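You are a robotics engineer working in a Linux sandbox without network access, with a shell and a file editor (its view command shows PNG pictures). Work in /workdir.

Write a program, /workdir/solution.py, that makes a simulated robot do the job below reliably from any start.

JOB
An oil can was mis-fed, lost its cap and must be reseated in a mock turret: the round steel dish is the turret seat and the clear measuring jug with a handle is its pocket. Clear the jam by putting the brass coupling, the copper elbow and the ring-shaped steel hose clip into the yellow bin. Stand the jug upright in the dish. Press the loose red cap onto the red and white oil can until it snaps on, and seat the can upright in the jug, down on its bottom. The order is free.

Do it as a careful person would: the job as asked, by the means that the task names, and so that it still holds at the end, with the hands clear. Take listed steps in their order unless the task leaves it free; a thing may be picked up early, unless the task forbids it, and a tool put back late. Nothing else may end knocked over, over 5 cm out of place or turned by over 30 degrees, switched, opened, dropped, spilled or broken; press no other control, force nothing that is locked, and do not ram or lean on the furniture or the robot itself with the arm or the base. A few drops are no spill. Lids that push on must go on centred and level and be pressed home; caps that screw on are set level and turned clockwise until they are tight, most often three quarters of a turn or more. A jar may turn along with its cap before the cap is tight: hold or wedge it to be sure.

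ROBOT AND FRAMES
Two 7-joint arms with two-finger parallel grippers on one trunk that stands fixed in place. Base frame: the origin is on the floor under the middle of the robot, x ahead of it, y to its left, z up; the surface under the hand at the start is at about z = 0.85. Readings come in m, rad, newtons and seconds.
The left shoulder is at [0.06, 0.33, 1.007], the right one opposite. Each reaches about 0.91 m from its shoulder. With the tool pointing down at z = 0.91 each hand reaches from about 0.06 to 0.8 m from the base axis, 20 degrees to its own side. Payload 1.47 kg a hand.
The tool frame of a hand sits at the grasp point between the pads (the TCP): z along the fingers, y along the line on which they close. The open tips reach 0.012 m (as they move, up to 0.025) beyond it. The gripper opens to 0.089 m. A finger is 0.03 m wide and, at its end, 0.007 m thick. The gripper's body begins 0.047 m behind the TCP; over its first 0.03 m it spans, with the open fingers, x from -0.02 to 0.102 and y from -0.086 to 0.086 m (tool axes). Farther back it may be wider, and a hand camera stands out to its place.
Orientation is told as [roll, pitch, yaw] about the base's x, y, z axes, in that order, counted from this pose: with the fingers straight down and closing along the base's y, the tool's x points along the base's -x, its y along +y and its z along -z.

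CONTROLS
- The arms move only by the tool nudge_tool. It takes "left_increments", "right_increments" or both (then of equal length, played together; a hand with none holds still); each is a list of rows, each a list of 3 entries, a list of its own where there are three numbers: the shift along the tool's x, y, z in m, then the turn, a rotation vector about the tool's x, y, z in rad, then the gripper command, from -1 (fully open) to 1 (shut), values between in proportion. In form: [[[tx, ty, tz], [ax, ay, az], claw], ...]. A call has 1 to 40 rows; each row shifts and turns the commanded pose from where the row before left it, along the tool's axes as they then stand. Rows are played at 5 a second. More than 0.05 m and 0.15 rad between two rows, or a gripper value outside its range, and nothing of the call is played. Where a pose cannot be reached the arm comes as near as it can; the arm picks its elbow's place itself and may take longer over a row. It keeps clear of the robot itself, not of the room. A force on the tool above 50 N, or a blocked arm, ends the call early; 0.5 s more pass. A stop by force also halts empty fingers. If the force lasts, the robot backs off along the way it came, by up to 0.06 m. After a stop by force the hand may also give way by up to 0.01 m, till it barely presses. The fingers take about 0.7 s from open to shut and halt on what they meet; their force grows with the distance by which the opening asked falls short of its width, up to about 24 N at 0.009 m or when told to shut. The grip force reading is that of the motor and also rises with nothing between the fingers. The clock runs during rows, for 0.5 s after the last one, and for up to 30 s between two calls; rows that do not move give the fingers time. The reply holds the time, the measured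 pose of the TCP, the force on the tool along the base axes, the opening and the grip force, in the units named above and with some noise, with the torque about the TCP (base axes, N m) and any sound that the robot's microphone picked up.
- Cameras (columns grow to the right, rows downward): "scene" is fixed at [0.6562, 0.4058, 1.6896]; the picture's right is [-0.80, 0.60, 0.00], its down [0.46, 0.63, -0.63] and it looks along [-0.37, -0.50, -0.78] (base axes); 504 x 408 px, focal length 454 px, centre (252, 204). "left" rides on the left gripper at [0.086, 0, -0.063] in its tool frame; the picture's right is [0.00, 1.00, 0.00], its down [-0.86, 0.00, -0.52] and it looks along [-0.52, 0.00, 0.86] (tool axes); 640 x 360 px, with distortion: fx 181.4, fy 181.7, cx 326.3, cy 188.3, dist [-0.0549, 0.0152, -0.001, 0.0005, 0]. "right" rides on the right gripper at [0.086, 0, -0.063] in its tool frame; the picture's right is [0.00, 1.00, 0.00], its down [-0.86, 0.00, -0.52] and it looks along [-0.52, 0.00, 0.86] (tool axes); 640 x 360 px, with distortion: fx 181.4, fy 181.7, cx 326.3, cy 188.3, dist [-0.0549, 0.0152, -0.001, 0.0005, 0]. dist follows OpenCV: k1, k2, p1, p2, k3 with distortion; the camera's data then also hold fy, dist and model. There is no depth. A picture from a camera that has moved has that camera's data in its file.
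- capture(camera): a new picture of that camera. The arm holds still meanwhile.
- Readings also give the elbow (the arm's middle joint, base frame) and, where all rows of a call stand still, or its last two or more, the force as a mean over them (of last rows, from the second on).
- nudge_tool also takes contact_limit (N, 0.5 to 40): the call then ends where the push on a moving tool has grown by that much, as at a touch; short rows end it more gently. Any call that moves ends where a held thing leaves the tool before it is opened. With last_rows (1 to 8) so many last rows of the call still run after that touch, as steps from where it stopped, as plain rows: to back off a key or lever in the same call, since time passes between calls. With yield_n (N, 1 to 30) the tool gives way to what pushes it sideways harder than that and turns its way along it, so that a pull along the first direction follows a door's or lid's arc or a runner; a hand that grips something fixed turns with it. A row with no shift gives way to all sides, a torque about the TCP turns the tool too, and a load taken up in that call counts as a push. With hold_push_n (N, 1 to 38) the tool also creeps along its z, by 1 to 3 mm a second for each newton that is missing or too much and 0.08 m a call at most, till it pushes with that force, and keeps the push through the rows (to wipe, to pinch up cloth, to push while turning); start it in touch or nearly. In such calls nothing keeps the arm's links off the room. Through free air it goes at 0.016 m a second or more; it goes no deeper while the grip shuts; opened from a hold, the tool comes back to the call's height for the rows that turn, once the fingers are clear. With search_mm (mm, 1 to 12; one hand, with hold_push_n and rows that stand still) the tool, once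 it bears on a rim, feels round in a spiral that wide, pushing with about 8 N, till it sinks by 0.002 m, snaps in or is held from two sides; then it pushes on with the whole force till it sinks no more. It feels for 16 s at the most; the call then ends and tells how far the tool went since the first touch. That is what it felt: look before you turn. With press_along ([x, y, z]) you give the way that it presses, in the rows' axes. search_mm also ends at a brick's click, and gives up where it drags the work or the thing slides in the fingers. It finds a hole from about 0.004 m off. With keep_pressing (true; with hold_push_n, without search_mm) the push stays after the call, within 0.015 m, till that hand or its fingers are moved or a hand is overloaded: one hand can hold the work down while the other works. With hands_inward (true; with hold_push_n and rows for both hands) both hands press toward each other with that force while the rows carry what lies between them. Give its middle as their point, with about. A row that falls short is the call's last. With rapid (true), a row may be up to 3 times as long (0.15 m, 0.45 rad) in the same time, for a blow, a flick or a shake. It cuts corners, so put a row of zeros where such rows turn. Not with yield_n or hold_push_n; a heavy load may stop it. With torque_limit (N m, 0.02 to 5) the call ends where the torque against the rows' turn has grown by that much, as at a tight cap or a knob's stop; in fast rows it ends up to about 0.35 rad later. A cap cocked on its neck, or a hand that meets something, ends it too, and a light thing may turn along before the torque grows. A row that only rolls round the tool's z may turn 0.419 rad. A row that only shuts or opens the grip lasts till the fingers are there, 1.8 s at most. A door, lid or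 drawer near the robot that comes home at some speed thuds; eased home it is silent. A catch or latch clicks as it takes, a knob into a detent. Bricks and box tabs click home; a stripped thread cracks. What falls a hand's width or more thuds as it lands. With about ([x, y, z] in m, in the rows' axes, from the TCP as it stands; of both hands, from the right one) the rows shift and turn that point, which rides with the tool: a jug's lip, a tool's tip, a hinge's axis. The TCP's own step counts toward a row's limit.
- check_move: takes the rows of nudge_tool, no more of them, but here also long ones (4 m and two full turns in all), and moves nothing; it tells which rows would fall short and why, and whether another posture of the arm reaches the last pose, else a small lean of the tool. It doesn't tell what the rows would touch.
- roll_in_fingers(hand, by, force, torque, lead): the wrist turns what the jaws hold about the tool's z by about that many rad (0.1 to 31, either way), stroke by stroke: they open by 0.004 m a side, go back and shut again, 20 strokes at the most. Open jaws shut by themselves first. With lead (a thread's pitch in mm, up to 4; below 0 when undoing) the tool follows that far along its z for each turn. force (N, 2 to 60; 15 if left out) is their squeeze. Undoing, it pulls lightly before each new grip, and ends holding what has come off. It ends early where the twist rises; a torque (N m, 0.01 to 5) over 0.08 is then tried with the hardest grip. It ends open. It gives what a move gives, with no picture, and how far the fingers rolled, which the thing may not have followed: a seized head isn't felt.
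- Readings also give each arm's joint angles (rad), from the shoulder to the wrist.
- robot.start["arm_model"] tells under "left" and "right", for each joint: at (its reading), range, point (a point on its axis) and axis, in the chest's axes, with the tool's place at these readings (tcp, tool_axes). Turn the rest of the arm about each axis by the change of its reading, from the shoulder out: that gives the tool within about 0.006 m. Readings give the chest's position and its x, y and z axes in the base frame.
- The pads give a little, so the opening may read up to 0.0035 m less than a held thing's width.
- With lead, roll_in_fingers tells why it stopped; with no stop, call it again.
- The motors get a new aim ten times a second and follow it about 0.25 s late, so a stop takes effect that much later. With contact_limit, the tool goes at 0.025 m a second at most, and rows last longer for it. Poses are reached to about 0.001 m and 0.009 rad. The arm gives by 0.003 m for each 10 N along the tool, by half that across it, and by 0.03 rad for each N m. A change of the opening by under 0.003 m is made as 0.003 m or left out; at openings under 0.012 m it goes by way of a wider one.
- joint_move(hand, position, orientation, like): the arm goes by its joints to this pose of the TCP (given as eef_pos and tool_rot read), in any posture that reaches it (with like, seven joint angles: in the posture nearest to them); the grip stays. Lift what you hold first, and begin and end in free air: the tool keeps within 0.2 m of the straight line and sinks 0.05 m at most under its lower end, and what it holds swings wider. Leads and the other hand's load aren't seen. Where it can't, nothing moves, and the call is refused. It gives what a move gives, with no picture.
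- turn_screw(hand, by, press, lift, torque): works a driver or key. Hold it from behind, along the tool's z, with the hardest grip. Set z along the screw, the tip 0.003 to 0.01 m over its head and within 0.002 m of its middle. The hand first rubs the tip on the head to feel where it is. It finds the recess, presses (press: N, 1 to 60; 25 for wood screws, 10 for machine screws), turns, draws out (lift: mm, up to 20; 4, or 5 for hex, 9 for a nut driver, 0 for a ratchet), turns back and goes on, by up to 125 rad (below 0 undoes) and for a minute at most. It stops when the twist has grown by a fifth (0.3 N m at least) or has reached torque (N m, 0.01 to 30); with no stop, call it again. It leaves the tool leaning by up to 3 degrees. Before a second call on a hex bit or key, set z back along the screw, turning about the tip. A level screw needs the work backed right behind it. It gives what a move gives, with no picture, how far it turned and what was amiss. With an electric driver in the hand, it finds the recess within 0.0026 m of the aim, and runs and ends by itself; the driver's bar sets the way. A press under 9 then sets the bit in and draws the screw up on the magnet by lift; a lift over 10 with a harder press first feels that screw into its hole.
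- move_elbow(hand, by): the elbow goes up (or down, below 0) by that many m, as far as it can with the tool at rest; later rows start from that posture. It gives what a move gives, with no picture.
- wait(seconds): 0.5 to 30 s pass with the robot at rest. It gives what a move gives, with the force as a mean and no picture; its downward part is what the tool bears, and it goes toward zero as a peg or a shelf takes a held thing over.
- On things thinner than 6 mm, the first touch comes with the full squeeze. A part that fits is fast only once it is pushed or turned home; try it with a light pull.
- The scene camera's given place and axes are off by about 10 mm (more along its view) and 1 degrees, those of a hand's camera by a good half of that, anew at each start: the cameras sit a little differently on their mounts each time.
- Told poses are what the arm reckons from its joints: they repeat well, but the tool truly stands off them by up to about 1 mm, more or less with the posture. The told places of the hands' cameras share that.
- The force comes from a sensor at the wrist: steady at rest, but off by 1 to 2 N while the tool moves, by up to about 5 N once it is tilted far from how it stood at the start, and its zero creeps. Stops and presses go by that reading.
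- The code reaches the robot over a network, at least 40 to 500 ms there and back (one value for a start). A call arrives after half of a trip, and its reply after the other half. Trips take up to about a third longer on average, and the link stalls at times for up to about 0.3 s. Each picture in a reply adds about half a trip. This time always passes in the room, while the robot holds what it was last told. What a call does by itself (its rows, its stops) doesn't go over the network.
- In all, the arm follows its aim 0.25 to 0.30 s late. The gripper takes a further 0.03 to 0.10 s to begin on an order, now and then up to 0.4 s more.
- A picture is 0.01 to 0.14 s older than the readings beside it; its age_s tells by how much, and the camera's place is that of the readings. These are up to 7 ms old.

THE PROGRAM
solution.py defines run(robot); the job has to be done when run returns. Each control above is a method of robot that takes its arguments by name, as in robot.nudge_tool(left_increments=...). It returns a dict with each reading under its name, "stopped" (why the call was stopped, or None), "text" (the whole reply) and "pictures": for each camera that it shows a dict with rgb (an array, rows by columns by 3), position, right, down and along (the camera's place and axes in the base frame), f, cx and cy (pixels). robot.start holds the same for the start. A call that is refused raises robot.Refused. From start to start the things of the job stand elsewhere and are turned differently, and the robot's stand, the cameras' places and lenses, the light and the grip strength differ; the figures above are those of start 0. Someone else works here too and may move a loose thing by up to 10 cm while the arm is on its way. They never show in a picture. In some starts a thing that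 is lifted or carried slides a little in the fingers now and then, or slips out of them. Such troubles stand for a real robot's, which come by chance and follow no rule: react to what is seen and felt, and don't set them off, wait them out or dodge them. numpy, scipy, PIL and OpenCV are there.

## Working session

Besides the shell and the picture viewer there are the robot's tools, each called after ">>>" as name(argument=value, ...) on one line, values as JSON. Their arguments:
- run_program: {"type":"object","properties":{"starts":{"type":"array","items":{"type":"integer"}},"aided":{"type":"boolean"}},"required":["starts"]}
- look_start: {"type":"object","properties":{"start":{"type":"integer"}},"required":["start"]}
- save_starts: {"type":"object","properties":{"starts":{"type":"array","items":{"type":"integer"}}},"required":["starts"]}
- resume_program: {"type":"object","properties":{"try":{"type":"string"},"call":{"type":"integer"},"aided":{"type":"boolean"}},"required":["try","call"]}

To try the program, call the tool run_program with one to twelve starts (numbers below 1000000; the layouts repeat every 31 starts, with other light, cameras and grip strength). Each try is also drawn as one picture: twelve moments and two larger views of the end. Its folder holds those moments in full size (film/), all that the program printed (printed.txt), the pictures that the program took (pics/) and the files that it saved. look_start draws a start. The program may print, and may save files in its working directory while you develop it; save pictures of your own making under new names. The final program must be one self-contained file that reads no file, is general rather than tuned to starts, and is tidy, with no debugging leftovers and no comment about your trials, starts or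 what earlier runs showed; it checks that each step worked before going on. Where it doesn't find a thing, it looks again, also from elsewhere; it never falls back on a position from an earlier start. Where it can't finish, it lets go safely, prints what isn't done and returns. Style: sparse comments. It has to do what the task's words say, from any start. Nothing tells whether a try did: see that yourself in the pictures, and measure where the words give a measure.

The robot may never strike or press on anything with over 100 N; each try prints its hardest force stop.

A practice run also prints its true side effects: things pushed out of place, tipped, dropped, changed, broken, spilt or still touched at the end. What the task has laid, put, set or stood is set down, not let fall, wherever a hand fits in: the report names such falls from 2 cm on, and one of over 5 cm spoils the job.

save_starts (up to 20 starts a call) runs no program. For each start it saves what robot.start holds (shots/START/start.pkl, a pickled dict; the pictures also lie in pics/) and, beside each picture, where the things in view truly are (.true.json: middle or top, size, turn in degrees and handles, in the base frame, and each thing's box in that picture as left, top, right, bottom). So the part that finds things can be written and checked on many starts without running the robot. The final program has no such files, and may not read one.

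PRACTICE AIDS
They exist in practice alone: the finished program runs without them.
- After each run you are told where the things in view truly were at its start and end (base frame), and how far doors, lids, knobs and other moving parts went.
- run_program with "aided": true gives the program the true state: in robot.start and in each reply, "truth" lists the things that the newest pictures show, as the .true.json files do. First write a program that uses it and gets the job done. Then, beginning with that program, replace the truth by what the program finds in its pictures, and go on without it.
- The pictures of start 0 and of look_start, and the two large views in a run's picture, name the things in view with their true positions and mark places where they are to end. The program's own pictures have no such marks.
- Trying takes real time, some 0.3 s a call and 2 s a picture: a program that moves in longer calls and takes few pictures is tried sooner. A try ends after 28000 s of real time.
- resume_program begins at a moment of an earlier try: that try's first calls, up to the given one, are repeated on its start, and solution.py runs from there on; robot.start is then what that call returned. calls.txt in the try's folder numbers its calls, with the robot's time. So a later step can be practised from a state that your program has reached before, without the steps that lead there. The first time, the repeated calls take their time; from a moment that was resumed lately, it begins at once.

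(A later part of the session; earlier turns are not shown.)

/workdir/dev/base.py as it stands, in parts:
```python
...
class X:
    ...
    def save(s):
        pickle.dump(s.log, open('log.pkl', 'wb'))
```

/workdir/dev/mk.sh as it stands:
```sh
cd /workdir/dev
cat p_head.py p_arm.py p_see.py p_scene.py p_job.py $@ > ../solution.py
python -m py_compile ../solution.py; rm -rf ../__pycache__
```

View /workdir/dev/m1.png

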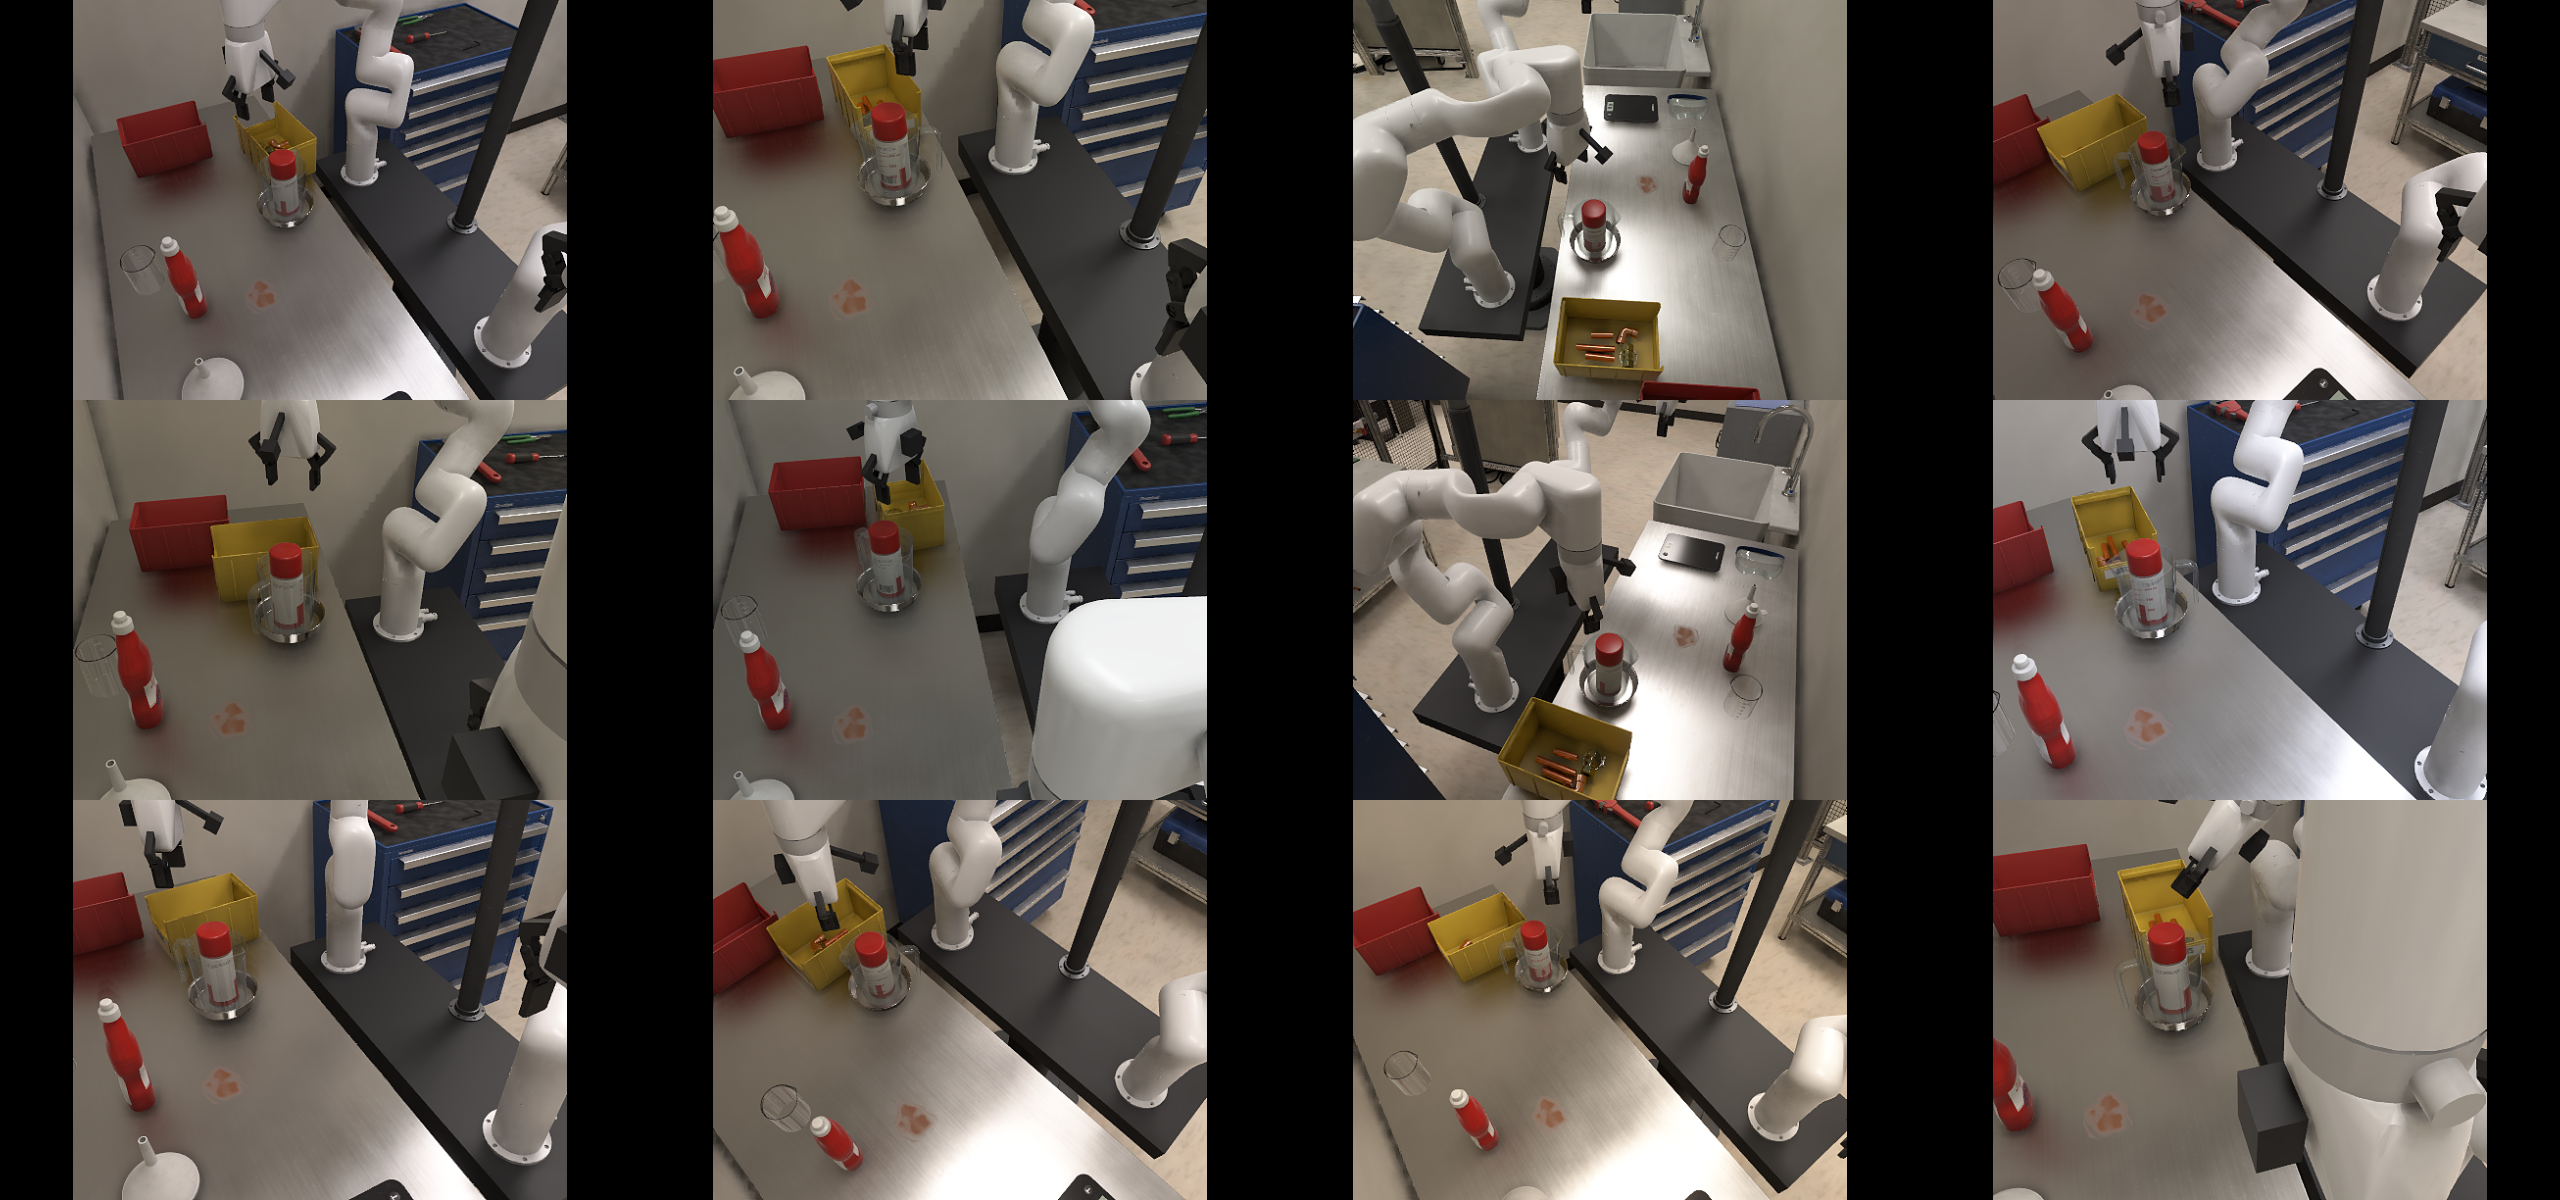

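>>> run_program(starts=[1025,1026,1027,1028,1029,1030,1031,1032,1033,1034,1035,1036])

```text
start 1025: the program ran to its end; ended at 288 s after 134 calls; force stops 0; side effects: none; picture: runs/025_start1025/film.png
truly, at the start (base frame, m): fluxed brass coupling middle [0.364, -0.281, 0.878], turned 91.0 degrees; parts bin middle [0.352, -0.49, 0.912], turned 90.0 degrees; copper elbow middle [0.306, -0.283, 0.876], turned 91.0 degrees; hose clip middle [0.489, -0.331, 0.856], turned -87.0 degrees; measuring jug middle [0.332, 0.14, 0.922], turned 7.0 degrees; steel parts dish middle [0.334, -0.282, 0.871], turned 91.0 degrees; penetrating oil can middle [0.525, -0.246, 0.931], turned -88.0 degrees; lid middle [0.36, -0.1, 0.873], turned 0.0 degrees; washing-up liquid middle [0.67, -0.06, 0.962], turned -90.0 degrees; lab beaker middle [0.68, -0.2, 0.897], turned 0.0 degrees; copper pipe offcut middle [0.334, -0.465, 0.862], turned 3.0 degrees; copper pipe offcut middle [0.322, -0.497, 0.862], turned 0.0 degrees; funnel middle [0.69, 0.14, 0.912], turned 30.0 degrees; copper pipe offcut middle [0.334, -0.517, 0.862], turned -3.0 degrees
truly, at the end (base frame, m): fluxed brass coupling middle [0.403, -0.465, 0.874], turned -83.0 degrees; parts bin middle [0.352, -0.49, 0.912], turned 90.0 degrees; copper elbow middle [0.391, -0.527, 0.866], turned 22.0 degrees; hose clip middle [0.396, -0.456, 0.861], turned -41.0 degrees; measuring jug middle [0.348, -0.282, 0.936], turned 8.0 degrees; steel parts dish middle [0.334, -0.282, 0.871], turned 91.0 degrees; penetrating oil can middle [0.337, -0.286, 0.949], turned -87.0 degrees; lid middle [0.337, -0.286, 1.021], turned 1.0 degrees; copper pipe offcut middle [0.334, -0.465, 0.862],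 turned 3.0 degrees; copper pipe offcut middle [0.322, -0.497, 0.862], turned 0.0 degrees; copper pipe offcut middle [0.333, -0.517, 0.862], turned -3.0 degrees; kitchen scale tare button middle [0.384, 0.325, 0.869], slid to -0.0 (shut 0.0, open 0.002); kitchen scale middle [0.47, 0.38, 0.859], turned -90.0 degrees
truly, parts that move: kitchen scale tare button slides from 0 (shut) to 2 (open) mm: -0 at the start, -0 to -0 on the way, -0 at the end
Done.

start 1026: the program ran to its end; ended at 354 s after 161 calls; force stops 0; side effects: none; picture: runs/025_start1026/film.png
truly, at the start (base frame, m): fluxed brass coupling middle [0.457, -0.201, 0.878], turned -167.0 degrees; parts bin middle [0.467, -0.44, 0.912], turned 90.0 degrees; copper elbow middle [0.47, -0.257, 0.876], turned -167.0 degrees; hose clip middle [0.636, -0.182, 0.856], turned 161.0 degrees; measuring jug middle [0.446, 0.118, 0.922], turned -105.0 degrees; steel parts dish middle [0.464, -0.23, 0.871], turned -167.0 degrees; penetrating oil can middle [0.512, -0.04, 0.931], turned 82.0 degrees; washing-up liquid middle [0.67, -0.01, 0.962], turned -90.0 degrees; lid middle [0.36, -0.05, 0.873], turned 0.0 degrees; copper pipe offcut middle [0.449, -0.415, 0.862], turned 3.0 degrees; copper pipe offcut middle [0.437, -0.447, 0.862], turned 0.0 degrees; copper pipe offcut middle [0.449, -0.467, 0.862], turned -3.0 degrees
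truly, at the end (base frame, m): fluxed brass coupling middle [0.512, -0.462, 0.878], turned 88.0 degrees; parts bin middle [0.467, -0.44, 0.912], turned 90.0 degrees; copper elbow middle [0.518, -0.403, 0.866], turned -14.0 degrees; hose clip middle [0.513, -0.468, 0.858], turned -162.0 degrees; measuring jug middle [0.465, -0.245, 0.936], turned -104.0 degrees; steel parts dish middle [0.464, -0.23, 0.871], turned -167.0 degrees; penetrating oil can middle [0.47, -0.231, 0.949], turned 82.0 degrees; lid middle [0.47, -0.231, 1.021], turned -3.0 degrees; copper pipe offcut middle [0.449, -0.415, 0.862], turned 3.0 degrees; copper pipe offcut middle [0.431, -0.446, 0.862], turned -1.0 degrees; copper pipe offcut middle [0.443, -0.467, 0.862], turned -4.0 degrees; kitchen scale tare button middle [0.384, 0.375, 0.869], slid to -0.0 (shut 0.0, open 0.002); washing-up liquid middle [0.67, -0.01, 0.962], turned -90.0 degrees; kitchen scale middle [0.47, 0.43, 0.859], turned -90.0 degrees
truly, parts that move: kitchen scale tare button slides from 0 (shut) to 2 (open) mm: -0 at the start, -0 to -0 on the way, -0 at the end
clear clip: it slipped out of the fingers
clear elbow: it slipped out of the fingers
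Done.

start 1027: the program ran to its end; ended at 364 s after 153 calls; force stops 0; side effects: none; picture: runs/025_start1027/film.png
truly, at the start (base frame, m): fluxed brass coupling middle [0.381, -0.285, 0.878], turned -19.0 degrees; parts bin middle [0.419, -0.49, 0.912], turned 90.0 degrees; copper elbow middle [0.4, -0.23, 0.876], turned -19.0 degrees; hose clip middle [0.574, -0.257, 0.856], turned -168.0 degrees; measuring jug middle [0.456, 0.108, 0.922], turned -63.0 degrees; steel parts dish middle [0.391, -0.257, 0.871], turned -19.0 degrees; penetrating oil can middle [0.54, -0.178, 0.931], turned 99.0 degrees; lid middle [0.41, -0.1, 0.873], turned 0.0 degrees
truly, at the end (base frame, m): fluxed brass coupling middle [0.496, -0.517, 0.867], turned -87.0 degrees; parts bin middle [0.419, -0.49, 0.912], turned 90.0 degrees; copper elbow middle [0.449, -0.466, 0.867], turned 178.0 degrees; hose clip middle [0.456, -0.523, 0.86], turned -175.0 degrees; measuring jug middle [0.402, -0.27, 0.936], turned -66.0 degrees; steel parts dish middle [0.391, -0.257, 0.871], turned -18.0 degrees; penetrating oil can middle [0.399, -0.257, 0.949], turned 99.0 degrees; lid middle [0.399, -0.257, 1.021], turned -1.0 degrees; copper pipe offcut middle [0.389, -0.501, 0.862], turned -1.0 degrees; copper pipe offcut middle [0.401, -0.518, 0.862], turned -2.0 degrees; kitchen scale tare button middle [0.434, 0.325, 0.869], slid to -0.0 (shut 0.0, open 0.002)
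truly, parts that move: kitchen scale tare button slides from 0 (shut) to 2 (open) mm: -0 at the start, -0 to -0 on the way, -0 at the end
clear clip: it slipped out of the fingers
Done.

start 1028: the program ran to its end; ended at 298 s after 146 calls; force stops 0; side effects: none; picture: runs/025_start1028/film.png
truly, at the start (base frame, m): fluxed brass coupling middle [0.38, -0.3, 0.878], turned 166.0 degrees; parts bin middle [0.374, -0.572, 0.912], turned 15.0 degrees; copper elbow middle [0.366, -0.356, 0.876], turned 166.0 degrees; hose clip middle [0.58, -0.352, 0.856], turned 126.0 degrees; measuring jug middle [0.388, 0.141, 0.922], turned 132.0 degrees; steel parts dish middle [0.373, -0.329, 0.871], turned 166.0 degrees; penetrating oil can middle [0.49, -0.09, 0.931], turned 58.0 degrees; washing-up liquid middle [0.67, -0.06, 0.962], turned -90.0 degrees; lid middle [0.36, -0.1, 0.873], turned 0.0 degrees; funnel middle [0.69, 0.14, 0.912], turned 30.0 degrees
truly, at the end (base frame, m): fluxed brass coupling middle [0.409, -0.614, 0.878], turned -167.0 degrees; parts bin middle [0.374, -0.572, 0.912], turned 15.0 degrees; copper elbow middle [0.356, -0.629, 0.866], turned -58.0 degrees; hose clip middle [0.415, -0.612, 0.86], turned 117.0 degrees; measuring jug middle [0.362, -0.319, 0.936], turned 130.0 degrees; steel parts dish middle [0.373, -0.329, 0.871], turned 166.0 degrees; penetrating oil can middle [0.374, -0.331, 0.949], turned 58.0 degrees; lid middle [0.374, -0.331, 1.021], turned 0.0 degrees; copper pipe offcut middle [0.359, -0.545, 0.862], turned -75.0 degrees; copper pipe offcut middle [0.393, -0.548, 0.862], turned -72.0 degrees; copper pipe offcut middle [0.341, -0.558, 0.862], turned -79.0 degrees; kitchen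 scale tare button middle [0.384, 0.325, 0.869], slid to -0.0 (shut 0.0, open 0.002); kitchen scale middle [0.47, 0.38, 0.859], turned -90.0 degrees
truly, parts that move: kitchen scale tare button slides from 0 (shut) to 2 (open) mm: -0 at the start, -0 to -0 on the way, -0 at the end
clear coupling: the coupling has moved
stand jug: the fingers did not get all the way down
Done.

start 1029: the program ran to its end; ended at 288 s after 136 calls; force stops 0; side effects: none; picture: runs/025_start1029/film.png
truly, at the start (base frame, m): fluxed brass coupling middle [0.364, -0.291, 0.878], turned 140.0 degrees; parts bin middle [0.376, -0.555, 0.912], turned -175.0 degrees; copper elbow middle [0.327, -0.335, 0.876], turned 140.0 degrees; hose clip middle [0.525, -0.412, 0.856], turned -94.0 degrees; measuring jug middle [0.406, 0.16, 0.922], turned -115.0 degrees; steel parts dish middle [0.345, -0.314, 0.871], turned 140.0 degrees; penetrating oil can middle [0.545, -0.162, 0.931], turned -141.0 degrees; lid middle [0.36, -0.05, 0.873], turned 0.0 degrees
truly, at the end (base frame, m): fluxed brass coupling middle [0.395, -0.5, 0.875], turned -180.0 degrees; parts bin middle [0.376, -0.555, 0.912], turned -175.0 degrees; copper elbow middle [0.342, -0.518, 0.866], turned -84.0 degrees; hose clip middle [0.406, -0.505, 0.86], turned -58.0 degrees; measuring jug middle [0.342, -0.33, 0.936], turned -116.0 degrees; steel parts dish middle [0.345, -0.314, 0.871], turned 140.0 degrees; penetrating oil can middle [0.351, -0.317, 0.949], turned -140.0 degrees; lid middle [0.351, -0.317, 1.021], turned 1.0 degrees; copper pipe offcut middle [0.353, -0.579, 0.862], turned 97.0 degrees; copper pipe offcut middle [0.405, -0.573, 0.862], turned 92.0 degrees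; copper pipe offcut middle [0.386, -0.584, 0.862], turned 95.0 degrees; kitchen scale tare button middle [0.384, 0.375, 0.869], slid to -0.0 (shut 0.0, open 0.002); kitchen scale middle [0.47, 0.43, 0.859], turned -90.0 degrees
truly, parts that move: kitchen scale tare button slides from 0 (shut) to 2 (open) mm: -0 at the start, -0 to -0 on the way, -0 at the end
Done.

start 1030: the program ran to its end; ended at 305 s after 133 calls; force stops 0; side effects: none; picture: runs/025_start1030/film.png
truly, at the start (base frame, m): fluxed brass coupling middle [0.417, -0.232, 0.878], turned 110.0 degrees; parts bin middle [0.47, -0.447, 0.912], turned 90.0 degrees; copper elbow middle [0.363, -0.252, 0.876], turned 110.0 degrees; hose clip middle [0.6, -0.282, 0.856], turned 49.0 degrees; measuring jug middle [0.405, 0.211, 0.922], turned 176.0 degrees; steel parts dish middle [0.389, -0.242, 0.871], turned 110.0 degrees; penetrating oil can middle [0.585, -0.079, 0.931], turned -68.0 degrees; lid middle [0.41, -0.1, 0.873], turned 0.0 degrees; washing-up liquid middle [0.72, -0.06, 0.962], turned -90.0 degrees; funnel middle [0.74, 0.14, 0.912], turned 30.0 degrees
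truly, at the end (base frame, m): fluxed brass coupling middle [0.519, -0.471, 0.878], turned 89.0 degrees; parts bin middle [0.47, -0.447, 0.912], turned 90.0 degrees; copper elbow middle [0.515, -0.418, 0.866], turned 167.0 degrees; hose clip middle [0.517, -0.478, 0.86], turned 9.0 degrees; measuring jug middle [0.376, -0.242, 0.936], turned 174.0 degrees; steel parts dish middle [0.389, -0.242, 0.871], turned 110.0 degrees; penetrating oil can middle [0.393, -0.243, 0.949], turned -68.0 degrees; lid middle [0.393, -0.243, 1.021], turned 0.0 degrees; copper pipe offcut middle [0.452, -0.422, 0.862], turned 3.0 degrees; copper pipe offcut middle [0.438, -0.454, 0.862], turned 0.0 degrees; copper pipe offcut middle [0.45, -0.474, 0.862], turned -3.0 degrees; kitchen scale tare button middle [0.434, 0.325, 0.869], slid to -0.0 (shut 0.0, open 0.002)
truly, parts that move: kitchen scale tare button slides from 0 (shut) to 2 (open) mm: -0 at the start, -0 to -0 on the way, -0 at the end
Done.

start 1031: the program ran to its end; ended at 417 s after 211 calls; force stops 0; side effects: none; picture: runs/025_start1031/film.png
truly, at the start (base frame, m): fluxed brass coupling middle [0.403, -0.327, 0.878], turned -1.0 degrees; parts bin middle [0.35, -0.59, 0.912], turned 165.0 degrees; copper elbow middle [0.403, -0.269, 0.876], turned -1.0 degrees; hose clip middle [0.583, -0.397, 0.856], turned -75.0 degrees; measuring jug middle [0.474, 0.102, 0.922], turned 99.0 degrees; steel parts dish middle [0.403, -0.297, 0.871], turned -1.0 degrees; penetrating oil can middle [0.587, -0.049, 0.931], turned 168.0 degrees; washing-up liquid middle [0.67, -0.01, 0.962], turned -90.0 degrees; lid middle [0.36, -0.05, 0.873], turned 0.0 degrees; funnel middle [0.69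, 0.19, 0.912], turned 30.0 degrees
truly, at the end (base frame, m): fluxed brass coupling middle [0.387, -0.545, 0.875], turned -21.0 degrees; parts bin middle [0.35, -0.59, 0.912], turned 164.0 degrees; copper elbow middle [0.329, -0.55, 0.866], turned -79.0 degrees; hose clip middle [0.396, -0.554, 0.86], turned -79.0 degrees; measuring jug middle [0.4, -0.282, 0.936], turned 100.0 degrees; steel parts dish middle [0.403, -0.297, 0.871], turned -1.0 degrees; penetrating oil can middle [0.404, -0.296, 0.949], turned -11.0 degrees; lid middle [0.404, -0.296, 1.021], turned 62.0 degrees; kitchen scale tare button middle [0.384, 0.375, 0.869], slid to -0.0 (shut 0.0, open 0.002); kitchen scale middle [0.47, 0.43, 0.859], turned -90.0 degrees; copper pipe offcut middle [0.321, -0.601, 0.862], turned 78.0 degrees
truly, parts that move: kitchen scale tare button slides from 0 (shut) to 2 (open) mm: -0 at the start, -0 to -0 on the way, -0 at the end
seat can: the arm fell short
seat can: the arm fell short
seat can: the arm fell short
seat can: the arm fell short
seat can: the arm fell short
Done.

start 1032: the program ran to its end; ended at 351 s after 140 calls; force stops 0; side effects: none; picture: runs/025_start1032/film.png
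truly, at the start (base frame, m): fluxed brass coupling middle [0.354, -0.215, 0.878], turned 158.0 degrees; parts bin middle [0.42, -0.43, 0.912], turned 90.0 degrees; copper elbow middle [0.333, -0.269, 0.876], turned 158.0 degrees; hose clip middle [0.493, -0.209, 0.856], turned -17.0 degrees; measuring jug middle [0.351, 0.124, 0.922], turned -96.0 degrees; steel parts dish middle [0.343, -0.243, 0.871], turned 158.0 degrees; penetrating oil can middle [0.469, 0.012, 0.931], turned -89.0 degrees; lid middle [0.36, -0.1, 0.873], turned 0.0 degrees
truly, at the end (base frame, m): fluxed brass coupling middle [0.468, -0.408, 0.878], turned -88.0 degrees; parts bin middle [0.42, -0.43, 0.912], turned 90.0 degrees; copper elbow middle [0.462, -0.462, 0.866], turned 5.0 degrees; hose clip middle [0.469, -0.402, 0.86], turned 163.0 degrees; measuring jug middle [0.343, -0.259, 0.936], turned -96.0 degrees; steel parts dish middle [0.343, -0.243, 0.871], turned 158.0 degrees; penetrating oil can middle [0.345, -0.245, 0.949], turned -89.0 degrees; lid middle [0.345, -0.245, 1.021], turned 0.0 degrees; copper pipe offcut middle [0.401, -0.405, 0.862], turned 3.0 degrees; copper pipe offcut middle [0.39, -0.437, 0.862], turned 0.0 degrees; copper pipe offcut middle [0.401, -0.457, 0.862], turned -3.0 degrees; kitchen scale tare button middle [0.384, 0.325, 0.869], slid to -0.0 (shut 0.0, open 0.002); kitchen scale middle [0.47, 0.38, 0.859], turned -90.0 degrees
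truly, parts that move: kitchen scale tare button slides from 0 (shut) to 2 (open) mm: -0 at the start, -0 to -0 on the way, -0 at the end
Done.

start 1033: the program ran to its end; ended at 288 s after 134 calls; force stops 0; side effects: none; picture: runs/025_start1033/film.png
truly, at the start (base frame, m): fluxed brass coupling middle [0.319, -0.341, 0.878], turned -151.0 degrees; parts bin middle [0.306, -0.606, 0.912], turned 94.0 degrees; copper elbow middle [0.348, -0.391, 0.876], turned -151.0 degrees; hose clip middle [0.531, -0.472, 0.856], turned 2.0 degrees; measuring jug middle [0.44, 0.161, 0.922], turned -79.0 degrees; steel parts dish middle [0.334, -0.367, 0.871], turned -151.0 degrees; penetrating oil can middle [0.396, -0.042, 0.931], turned 11.0 degrees; lid middle [0.31, -0.05, 0.873], turned 0.0 degrees; copper pipe offcut middle [0.287, -0.582, 0.862], turned 7.0 degrees; washing-up liquid middle [0.62, -0.01, 0.962], turned -90.0 degrees; copper pipe offcut middle [0.276, -0.615, 0.862], turned 4.0 degrees; copper pipe offcut middle [0.29, -0.634, 0.862], turned 1.0 degrees
truly, at the end (base frame, m): fluxed brass coupling middle [0.359, -0.577, 0.874], turned -84.0 degrees; parts bin middle [0.306, -0.606, 0.912], turned 94.0 degrees; copper elbow middle [0.357, -0.644, 0.866], turned -173.0 degrees; hose clip middle [0.352, -0.567, 0.861], turned -34.0 degrees; measuring jug middle [0.34, -0.381, 0.936], turned -76.0 degrees; steel parts dish middle [0.334, -0.367, 0.871], turned -151.0 degrees; penetrating oil can middle [0.336, -0.37, 0.949], turned 10.0 degrees; lid middle [0.336, -0.37, 1.021], turned -4.0 degrees; kitchen scale tare button middle [0.334, 0.375, 0.869], slid to -0.0 (shut 0.0, open 0.002); kitchen scale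 middle [0.42, 0.43, 0.859], turned -90.0 degrees; copper pipe offcut middle [0.274, -0.615, 0.862], turned 3.0 degrees; copper pipe offcut middle [0.287, -0.634, 0.862], turned 1.0 degrees
truly, parts that move: kitchen scale tare button slides from 0 (shut) to 2 (open) mm: -0 at the start, -0 to -0 on the way, -0 at the end
Done.

start 1034: the program ran to its end; ended at 274 s after 135 calls; force stops 0; side effects: none; picture: runs/025_start1034/film.png
truly, at the start (base frame, m): fluxed brass coupling middle [0.317, -0.277, 0.878], turned -14.0 degrees; parts bin middle [0.371, -0.44, 0.912], turned 90.0 degrees; copper elbow middle [0.331, -0.221, 0.876], turned -14.0 degrees; hose clip middle [0.537, -0.294, 0.856], turned -63.0 degrees; measuring jug middle [0.417, 0.094, 0.922], turned 11.0 degrees; steel parts dish middle [0.324, -0.248, 0.871], turned -14.0 degrees; penetrating oil can middle [0.462, -0.048, 0.931], turned 100.0 degrees; washing-up liquid middle [0.67, -0.01, 0.962], turned -90.0 degrees; copper pipe offcut middle [0.353, -0.415, 0.862], turned 3.0 degrees; lid middle [0.36, -0.05, 0.873], turned 0.0 degrees; copper pipe offcut middle [0.341, -0.447, 0.862], turned 0.0 degrees; copper pipe offcut middle [0.353, -0.467, 0.862], turned -3.0 degrees; funnel middle [0.69, 0.19, 0.912], turned 30.0 degrees
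truly, at the end (base frame, m): fluxed brass coupling middle [0.397, -0.393, 0.873], turned -177.0 degrees; parts bin middle [0.371, -0.44, 0.912], turned 90.0 degrees; copper elbow middle [0.409, -0.471, 0.866], turned 14.0 degrees; hose clip middle [0.42, -0.407, 0.86], turned 4.0 degrees; measuring jug middle [0.341, -0.246, 0.936], turned 12.0 degrees; steel parts dish middle [0.324, -0.248, 0.871], turned -14.0 degrees; penetrating oil can middle [0.324, -0.248, 0.949], turned 99.0 degrees; lid middle [0.324, -0.248, 1.021], turned 0.0 degrees; copper pipe offcut middle [0.346, -0.425, 0.862], turned -15.0 degrees; copper pipe offcut middle [0.341, -0.447, 0.862], turned 0.0 degrees; kitchen scale tare button middle [0.384, 0.375, 0.869], slid to -0.0 (shut 0.0, open 0.002); copper pipe offcut middle [0.35, -0.467, 0.862], turned -3.0 degrees; kitchen scale middle [0.47, 0.43, 0.859], turned -90.0 degrees
truly, parts that move: kitchen scale tare button slides from 0 (shut) to 2 (open) mm: -0 at the start, -0 to -0 on the way, -0 at the end
Done.

start 1035: the program ran to its end; ended at 819 s after 416 calls; force stops 0; side effects: fluxed brass coupling was let fall 4 cm into its place; picture: runs/025_start1035/film.png
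truly, at the start (base frame, m): fluxed brass coupling middle [0.432, -0.319, 0.878], turned 107.0 degrees; parts bin middle [0.393, -0.582, 0.912], turned -26.0 degrees; copper elbow middle [0.376, -0.336, 0.876], turned 107.0 degrees; hose clip middle [0.566, -0.348, 0.856], turned 79.0 degrees; measuring jug middle [0.51, 0.054, 0.922], turned 14.0 degrees; steel parts dish middle [0.403, -0.328, 0.871], turned 107.0 degrees; penetrating oil can middle [0.685, -0.432, 0.931], turned -150.0 degrees; lid middle [0.41, -0.1, 0.873], turned 0.0 degrees
truly, at the end (base frame, m): fluxed brass coupling middle [0.443, -0.324, 0.877], turned 114.0 degrees; parts bin middle [0.393, -0.582, 0.912], turned -26.0 degrees; copper elbow middle [0.35, -0.612, 0.866], turned -99.0 degrees; hose clip middle [0.412, -0.636, 0.86], turned 45.0 degrees; measuring jug middle [0.461, 0.02, 0.922], turned 15.0 degrees; steel parts dish middle [0.405, -0.33, 0.871], turned 110.0 degrees; penetrating oil can middle [0.685, -0.432, 0.931], turned -150.0 degrees; lid middle [0.725, -0.26, 0.883], turned -29.0 degrees; lab beaker middle [0.8, -0.285, 0.897], turned 0.0 degrees; washing-up liquid middle [0.72, -0.06, 0.962], turned -90.0 degrees; kitchen scale tare button middle [0.434, 0.325, 0.869], slid to -0.0 (shut 0.0, open 0.002)
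truly, parts that move: kitchen scale tare button slides from 0 (shut) to 2 (open) mm: -0 at the start, -0 to -0 on the way, -0 at the end
clear coupling: it slipped out of the fingers
clear coupling: the fingers did not get all the way down
clear coupling: the fingers did not get all the way down
clear coupling: the fingers did not get all the way down
clear coupling: the fingers did not get all the way down
clear coupling: the fingers did not get all the way down
clear coupling: the fingers did not get all the way down
clear coupling: the fingers did not get all the way down
clear coupling: the fingers did not get all the way down
clear coupling: the fingers did not get all the way down
clear coupling: the fingers did not get all the way down
clear coupling: the coupling has moved
stand jug: the dish is not empty
stand jug: the dish is not empty
stand jug: the dish is not empty
stand jug: it met something on the way down
stand jug: it met something on the way down
stand jug: it met something on the way down
stand jug: the dish is not empty
stand jug: the dish is not empty
stand jug: the dish is not empty
cap can: it slipped out of the fingers
cap can: it met something on the way down
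cap can: it slipped out of the fingers
cap can: the grip missed
cap can: the grip missed
cap can: the grip missed
cap can: the grip missed
cap can: the grip missed
cap can: the grip missed
Not done: the coupling is not in the bin; the jug does not stand in the dish; the cap is not on the can; the can is not seated in the jug.

start 1036: the program ran to its end; ended at 307 s after 145 calls; force stops 0; side effects: none; picture: runs/025_start1036/film.png
truly, at the start (base frame, m): fluxed brass coupling middle [0.334, -0.224, 0.878], turned 16.0 degrees; parts bin middle [0.367, -0.44, 0.912], turned 90.0 degrees; copper elbow middle [0.318, -0.168, 0.876], turned 16.0 degrees; hose clip middle [0.479, -0.264, 0.856], turned 91.0 degrees; measuring jug middle [0.373, 0.124, 0.922], turned -49.0 degrees; steel parts dish middle [0.326, -0.195, 0.871], turned 16.0 degrees; penetrating oil can middle [0.513, -0.177, 0.931], turned 85.0 degrees; lid middle [0.36, -0.05, 0.873], turned 0.0 degrees
truly, at the end (base frame, m): fluxed brass coupling middle [0.417, -0.418, 0.877], turned 90.0 degrees; parts bin middle [0.367, -0.44, 0.912], turned 90.0 degrees; copper elbow middle [0.403, -0.474, 0.867], turned 8.0 degrees; hose clip middle [0.416, -0.409, 0.86], turned -177.0 degrees; measuring jug middle [0.335, -0.209, 0.936], turned -50.0 degrees; steel parts dish middle [0.326, -0.195, 0.871], turned 16.0 degrees; penetrating oil can middle [0.324, -0.201, 0.949], turned 85.0 degrees; lid middle [0.324, -0.201, 1.021], turned 0.0 degrees; kitchen scale tare button middle [0.384, 0.375, 0.869], slid to -0.0 (shut 0.0, open 0.002); copper pipe offcut middle [0.349, -0.415, 0.862], turned 3.0 degrees; kitchen scale middle [0.47, 0.43, 0.859], turned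 -90.0 degrees; copper pipe offcut middle [0.337, -0.447, 0.862], turned 0.0 degrees; copper pipe offcut middle [0.348, -0.467, 0.862], turned -2.0 degrees
truly, parts that move: kitchen scale tare button slides from 0 (shut) to 2 (open) mm: -0 at the start, -0 to -0 on the way, -0 at the end
clear clip: the grip missed
Done.
```

View /workdir/runs/025_start1035/film.png

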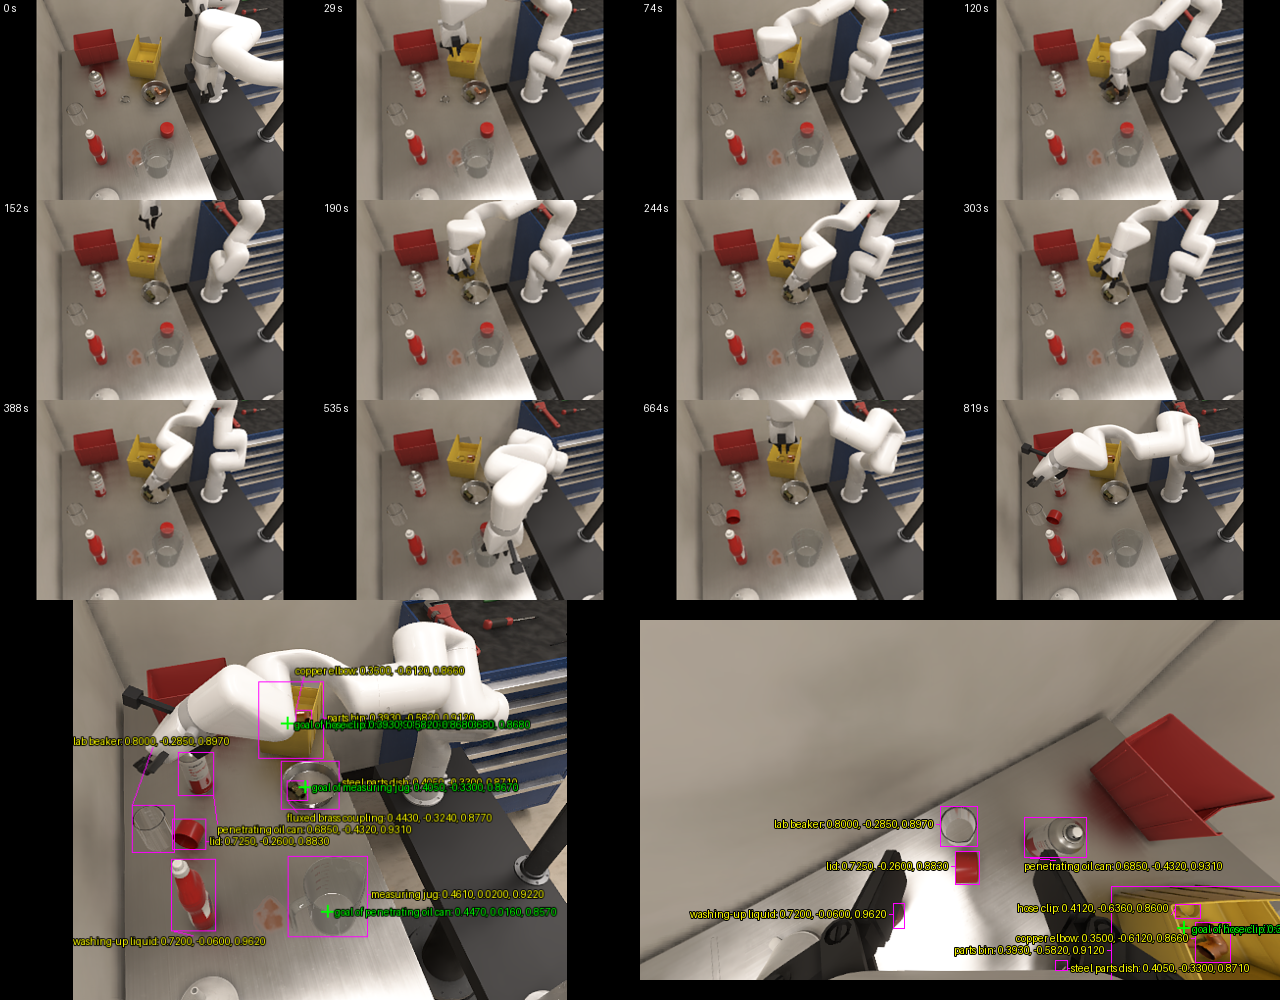

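```bash
cd /workdir/dev; sh mk.sh p_tail_dev.py; ls /workdir/runs/025_start1035/pics | grep png | wc -l; ls /workdir/runs/025_start1035/pics | grep png | tr '\n' ' '
```

```text
137
000_left.png 000_right.png 000_scene.png 005_right.png 007_right.png 010_right.png 012_right.png 015_right.png 017_right.png 020_right.png 023_right.png 028_right.png 033_right.png 036_right.png 040_right.png 042_right.png 046_right.png 055_right.png 057_right.png 061_right.png 063_right.png 071_right.png 083_right.png 085_right.png 089_right.png 091_right.png 096_right.png 099_right.png 102_right.png 107_right.png 111_right.png 113_right.png 119_right.png 121_right.png 124_right.png 126_right.png 128_right.png 130_right.png 133_right.png 135_right.png 138_right.png 142_right.png 145_right.png 148_right.png 152_right.png 155_right.png 160_right.png 163_right.png 166_right.png 170_right.png 175_right.png 177_right.png 181_right.png 185_right.png 187_right.png 191_right.png 196_right.png 198_right.png 203_right.png 206_right.png 208_right.png 210_right.png 212_right.png 214_right.png 216_right.png 218_right.png 221_right.png 225_right.png 227_right.png 233_right.png 236_right.png 238_right.png 243_right.png 247_right.png 249_right.png 254_right.png 258_right.png 261_right.png 266_right.png 276_right.png 280_right.png 282_right.png 287_right.png 293_right.png 302_right.png 304_right.png 306_right.png 309_right.png 311_right.png 313_right.png 315_right.png 321_right.png 325_right.png 327_right.png 332_right.png 334_right.png 336_right.png 339_right.png 342_right.png 345_right.png 346_right.png 357_right.png 361_right.png 363_right.png 367_right.png 369_right.png 371_right.png 373_right.png 375_right.png 377_right.png 380_right.png 383_right.png 386_right.png 388_right.png 393_right.png 397_right.png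 399_right.png 404_right.png 407_right.png 409_right.png 414_right.png 416_right.png 418_right.png 421_right.png 423_right.png 425_right.png 427_right.png 430_right.png 433_right.png 435_right.png 441_right.png 444_right.png 446_right.png 451_right.png 453_right.png 456_right.png 458_right.png 
```

>>> run_program(starts=[1035,1031], aided=true)

```text
start 1035: the program ran to its end; ended at 278 s after 133 calls; force stops 0; side effects: none; picture: runs/026_start1035/film.png
truly, at the start (base frame, m): fluxed brass coupling middle [0.432, -0.319, 0.878], turned 107.0 degrees; parts bin middle [0.393, -0.582, 0.912], turned -26.0 degrees; copper elbow middle [0.376, -0.336, 0.876], turned 107.0 degrees; hose clip middle [0.566, -0.348, 0.856], turned 79.0 degrees; measuring jug middle [0.51, 0.054, 0.922], turned 14.0 degrees; steel parts dish middle [0.403, -0.328, 0.871], turned 107.0 degrees; penetrating oil can middle [0.685, -0.432, 0.931], turned -150.0 degrees; lid middle [0.41, -0.1, 0.873], turned 0.0 degrees
truly, at the end (base frame, m): fluxed brass coupling middle [0.392, -0.637, 0.878], turned 157.0 degrees; parts bin middle [0.392, -0.582, 0.912], turned -26.0 degrees; copper elbow middle [0.346, -0.611, 0.867], turned -105.0 degrees; hose clip middle [0.397, -0.641, 0.86], turned 46.0 degrees; measuring jug middle [0.417, -0.327, 0.936], turned 9.0 degrees; steel parts dish middle [0.403, -0.328, 0.871], turned 107.0 degrees; penetrating oil can middle [0.405, -0.329, 0.949], turned -149.0 degrees; lid middle [0.405, -0.329, 1.021], turned 1.0 degrees; copper pipe offcut middle [0.377, -0.552, 0.862], turned -119.0 degrees; copper pipe offcut middle [0.399, -0.552, 0.862], turned -116.0 degrees; copper pipe offcut middle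 [0.422, -0.577, 0.862], turned -113.0 degrees; kitchen scale tare button middle [0.434, 0.325, 0.869], slid to -0.0 (shut 0.0, open 0.002)
truly, parts that move: kitchen scale tare button slides from 0 (shut) to 2 (open) mm: -0 at the start, -0 to -0 on the way, -0 at the end
Done.

start 1031: the program ran to its end; ended at 412 s after 210 calls; force stops 0; side effects: none; picture: runs/026_start1031/film.png
truly, at the start (base frame, m): fluxed brass coupling middle [0.403, -0.327, 0.878], turned -1.0 degrees; parts bin middle [0.35, -0.59, 0.912], turned 165.0 degrees; copper elbow middle [0.403, -0.269, 0.876], turned -1.0 degrees; hose clip middle [0.583, -0.397, 0.856], turned -75.0 degrees; measuring jug middle [0.474, 0.102, 0.922], turned 99.0 degrees; steel parts dish middle [0.403, -0.297, 0.871], turned -1.0 degrees; penetrating oil can middle [0.587, -0.049, 0.931], turned 168.0 degrees; washing-up liquid middle [0.67, -0.01, 0.962], turned -90.0 degrees; lid middle [0.36, -0.05, 0.873], turned 0.0 degrees; funnel middle [0.69, 0.19, 0.912], turned 30.0 degrees
truly, at the end (base frame, m): fluxed brass coupling middle [0.39, -0.55, 0.875], turned -16.0 degrees; parts bin middle [0.35, -0.59, 0.912], turned 164.0 degrees; copper elbow middle [0.331, -0.55, 0.866], turned -83.0 degrees; hose clip middle [0.397, -0.555, 0.86], turned -92.0 degrees; measuring jug middle [0.403, -0.282, 0.936], turned 99.0 degrees; steel parts dish middle [0.403, -0.297, 0.871], turned -1.0 degrees; penetrating oil can middle [0.407, -0.297, 0.949], turned -12.0 degrees; lid middle [0.407, -0.297, 1.021], turned 61.0 degrees; kitchen scale tare button middle [0.384, 0.375, 0.869], slid to -0.0 (shut 0.0, open 0.002); kitchen scale middle [0.47, 0.43,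 0.859], turned -90.0 degrees; copper pipe offcut middle [0.321, -0.601, 0.862], turned 78.0 degrees
truly, parts that move: kitchen scale tare button slides from 0 (shut) to 2 (open) mm: -0 at the start, -0 to -0 on the way, -0 at the end
seat can: the arm fell short
seat can: the arm fell short
seat can: the arm fell short
seat can: the arm fell short
seat can: the arm fell short
Done.
```

```bash
cd /workdir/runs; sed -n '/STEP cap_can/,$p' 026_start1031/dbg.txt | grep -v -e 'n7' -e fit_cap | cut -c1-150 | head -42; cd ../dev; python - <<'E'
from PIL import Image, ImageDraw
ns=[83,85,89,91,96,99,102,107,111,113,119,121]
M=Image.new('RGB',(3*640,4*360))
for i,n in enumerate(ns):
    im=Image.open(f'/workdir/runs/025_start1035/pics/{n:03d}_right.png').convert('RGB'); ImageDraw.Draw(im).text((5,5),str(n),fill=(255,255,0)); M.paste(im,(i%3*640,i//3*360))
M.resize((1440,1080)).save('m1.png')
E
sed -n '72,100p' /workdir/runs/025_start1035/calls.txt | tr '\n' ';'; cat /workdir/runs/025_start1035/pics/099_right.json | head -c 700
```

```text
 218.1 STEP cap_can
 218.1   choose [ 0.3609 -0.0499  0.8741 -1.309   0.      0.    ]
 224.2   find cap n1 pic 30 1.71 [ 0.3591 -0.0505  0.    ] err -0.9 -0.5 0 0.95 0.93
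 224.2   choose [ 0.3603 -0.0491  0.8741 -1.309   0.      0.    ]
 230.0   find cap n1 pic 31 1.32 [ 0.357  -0.0391  0.    ] err -3.0 10.9 0 1.16 0.89
 232.9   find cap n1 pic 32 0.91 [ 0.3601 -0.0754  0.    ] err 0.1 -25.4 0 0.72 0.60
 234.7 take cap 0.0653
 234.7   choose [ 0.5886 -0.0476  1.0046  2.8812  0.002  -0.003 ]
 252.0   find can n1 pic 33 1.18 [ 0.5876 -0.0484  0.    ] err 0.6 0.6 0 0.55 0.50
 252.0   choose [ 0.5882 -0.0476  1.0046  2.8812  0.002  -0.003 ]
 252.0   choose [ 0.5878 -0.0484  1.0031  2.8812  0.002  -0.003 ]
 255.8   touch [ 0.5874 -0.0487  1.0061] [-0.1, -0.3, 0.7]
 258.5 set_down True [-0.0004 -0.0003  0.003   0.0054  0.002   0.    ]
 260.7   heard snap [ 0.5876 -0.0483  1.0051] [-1.3, -2.6, 11.5]
 265.1 weight 2.90
 265.1   touch [ 0.5877 -0.0478  1.0049] [-0.3, -0.2, -3.4]
 267.0 take cap 0.0653
 267.0 STEP seat_can
 267.0   choose [ 0.4064 -0.2964  1.0229  2.362  -0.002  -0.005 ]
 269.2 PRINT seat can: the arm fell short | [ 0.5868 -0.0483  1.1485  2.8846 -0.003  -0.007 ] 0.0653 None
 270.1   choose [ 0.4066 -0.2966  1.0229  1.8384 -0.002  -0.005 ]
 271.3 PRINT seat can: the arm fell short | [ 0.5856 -0.0482  1.1502  2.8846 -0.003  -0.007 ] 0.0653 None
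 273.8   touch [ 0.5885 -0.0476  1.005 ] [-0.3, 0.2, -2.8]
 280.7   find cap n1 pic 35 1.08 [ 0.5787 -0.0452  0.    ] err -9.3 2.8 0 1.02 0.77
 280.7   choose [ 0.5886 -0.0477  1.0041  2.8798  0.      0.    ]
 282.6   find cap n1 pic 37 1.07 [ 0.578  -0.0447  0.    ] err -10.0 3.3 0 1.02 0.78
 282.6   choose [ 0.5885 -0.0478  1.0041  2.8798  0.      0.    ]
 285.7   find cap n1 pic 38 1.02 [ 0.5764 -0.0443  0.    ] err -11.6 3.7 0 0.93 0.65
 288.5   find cap n1 pic 39 0.81 [ 0.569  -0.0374  0.    ] err -19.0 10.6 0 0.68 0.66
 290.6 take cap 0.0653
 290.6   choose [ 0.4064 -0.2963  1.0227  1.3058 -0.002   0.004 ]
 292.8 PRINT seat can: the arm fell short | [ 0.5869 -0.0481  1.146   2.8766 -0.003   0.002 ] 0.0653 None
 295.3   touch [ 0.588  -0.048   1.0044] [-0.6, -0.2, -2.4]
 334.8   find cap n1 pic 47 0.74 [ 0.6467 -0.0555  0.    ] err 58.7 -6.5 0 0.62 0.61
 337.8   find cap n1 pic 48 1.70 [ 0.5853 -0.0457  0.    ] err -2.7 3.3 0 1.48 1.06
 337.8   choose [ 0.588  -0.0478  1.0041  2.8798  0.      0.    ]
 348.8   find cap n1 pic 50 1.06 [ 0.583  -0.0501  0.    ] err -5.0 -1.1 0 0.79 0.78
 348.8   choose [ 0.5886 -0.0485  1.0041  2.8798  0.      0.    ]
 351.8   find cap n1 pic 51 1.03 [ 0.577  -0.0452  0.    ] err -11.0 3.8 0 0.94 0.64
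 354.6   find cap n1 pic 52 0.83 [ 0.5711 -0.0415  0.    ] err -16.9 7.5 0 0.67 0.65
 356.7 take cap 0.0653
 356.7   choose [ 0.4063 -0.2957  1.0227  0.7832 -0.002   0.002 ]
72 167.0 s capture;73 168.7 s nudge_tool;74 170.5 s nudge_tool;75 172.8 s nudge_tool;76 172.9 s capture;77 175.0 s nudge_tool;78 177.9 s nudge_tool;79 178.0 s capture;80 180.5 s nudge_tool;81 180.6 s capture;82 182.4 s nudge_tool;83 185.1 s nudge_tool;84 187.6 s nudge_tool;85 190.0 s nudge_tool;86 190.1 s capture;87 192.2 s nudge_tool;88 195.1 s nudge_tool;89 195.2 s capture;90 197.6 s nudge_tool;91 197.8 s capture;92 199.5 s nudge_tool;93 202.2 s nudge_tool;94 204.2 s nudge_tool;95 206.3 s nudge_tool;96 206.4 s capture;97 211.5 s nudge_tool;98 211.6 s capture;99 214.0 s nudge_tool;100 214.1 s capture;{"position": [0.4716, -0.4039, 0.9951], "right": [-0.934, -0.3572, 0.0026], "down": [-0.3047, 0.8006, 0.5159], "along": [-0.1864, 0.4811, -0.8566], "f": 181.4, "cx": 326.3, "cy": 188.3, "fy": 181.7, "dist": [-0.0549, 0.0152, -0.001, 0.0005, 0], "model": "radial", "age_s": 0.026}
```

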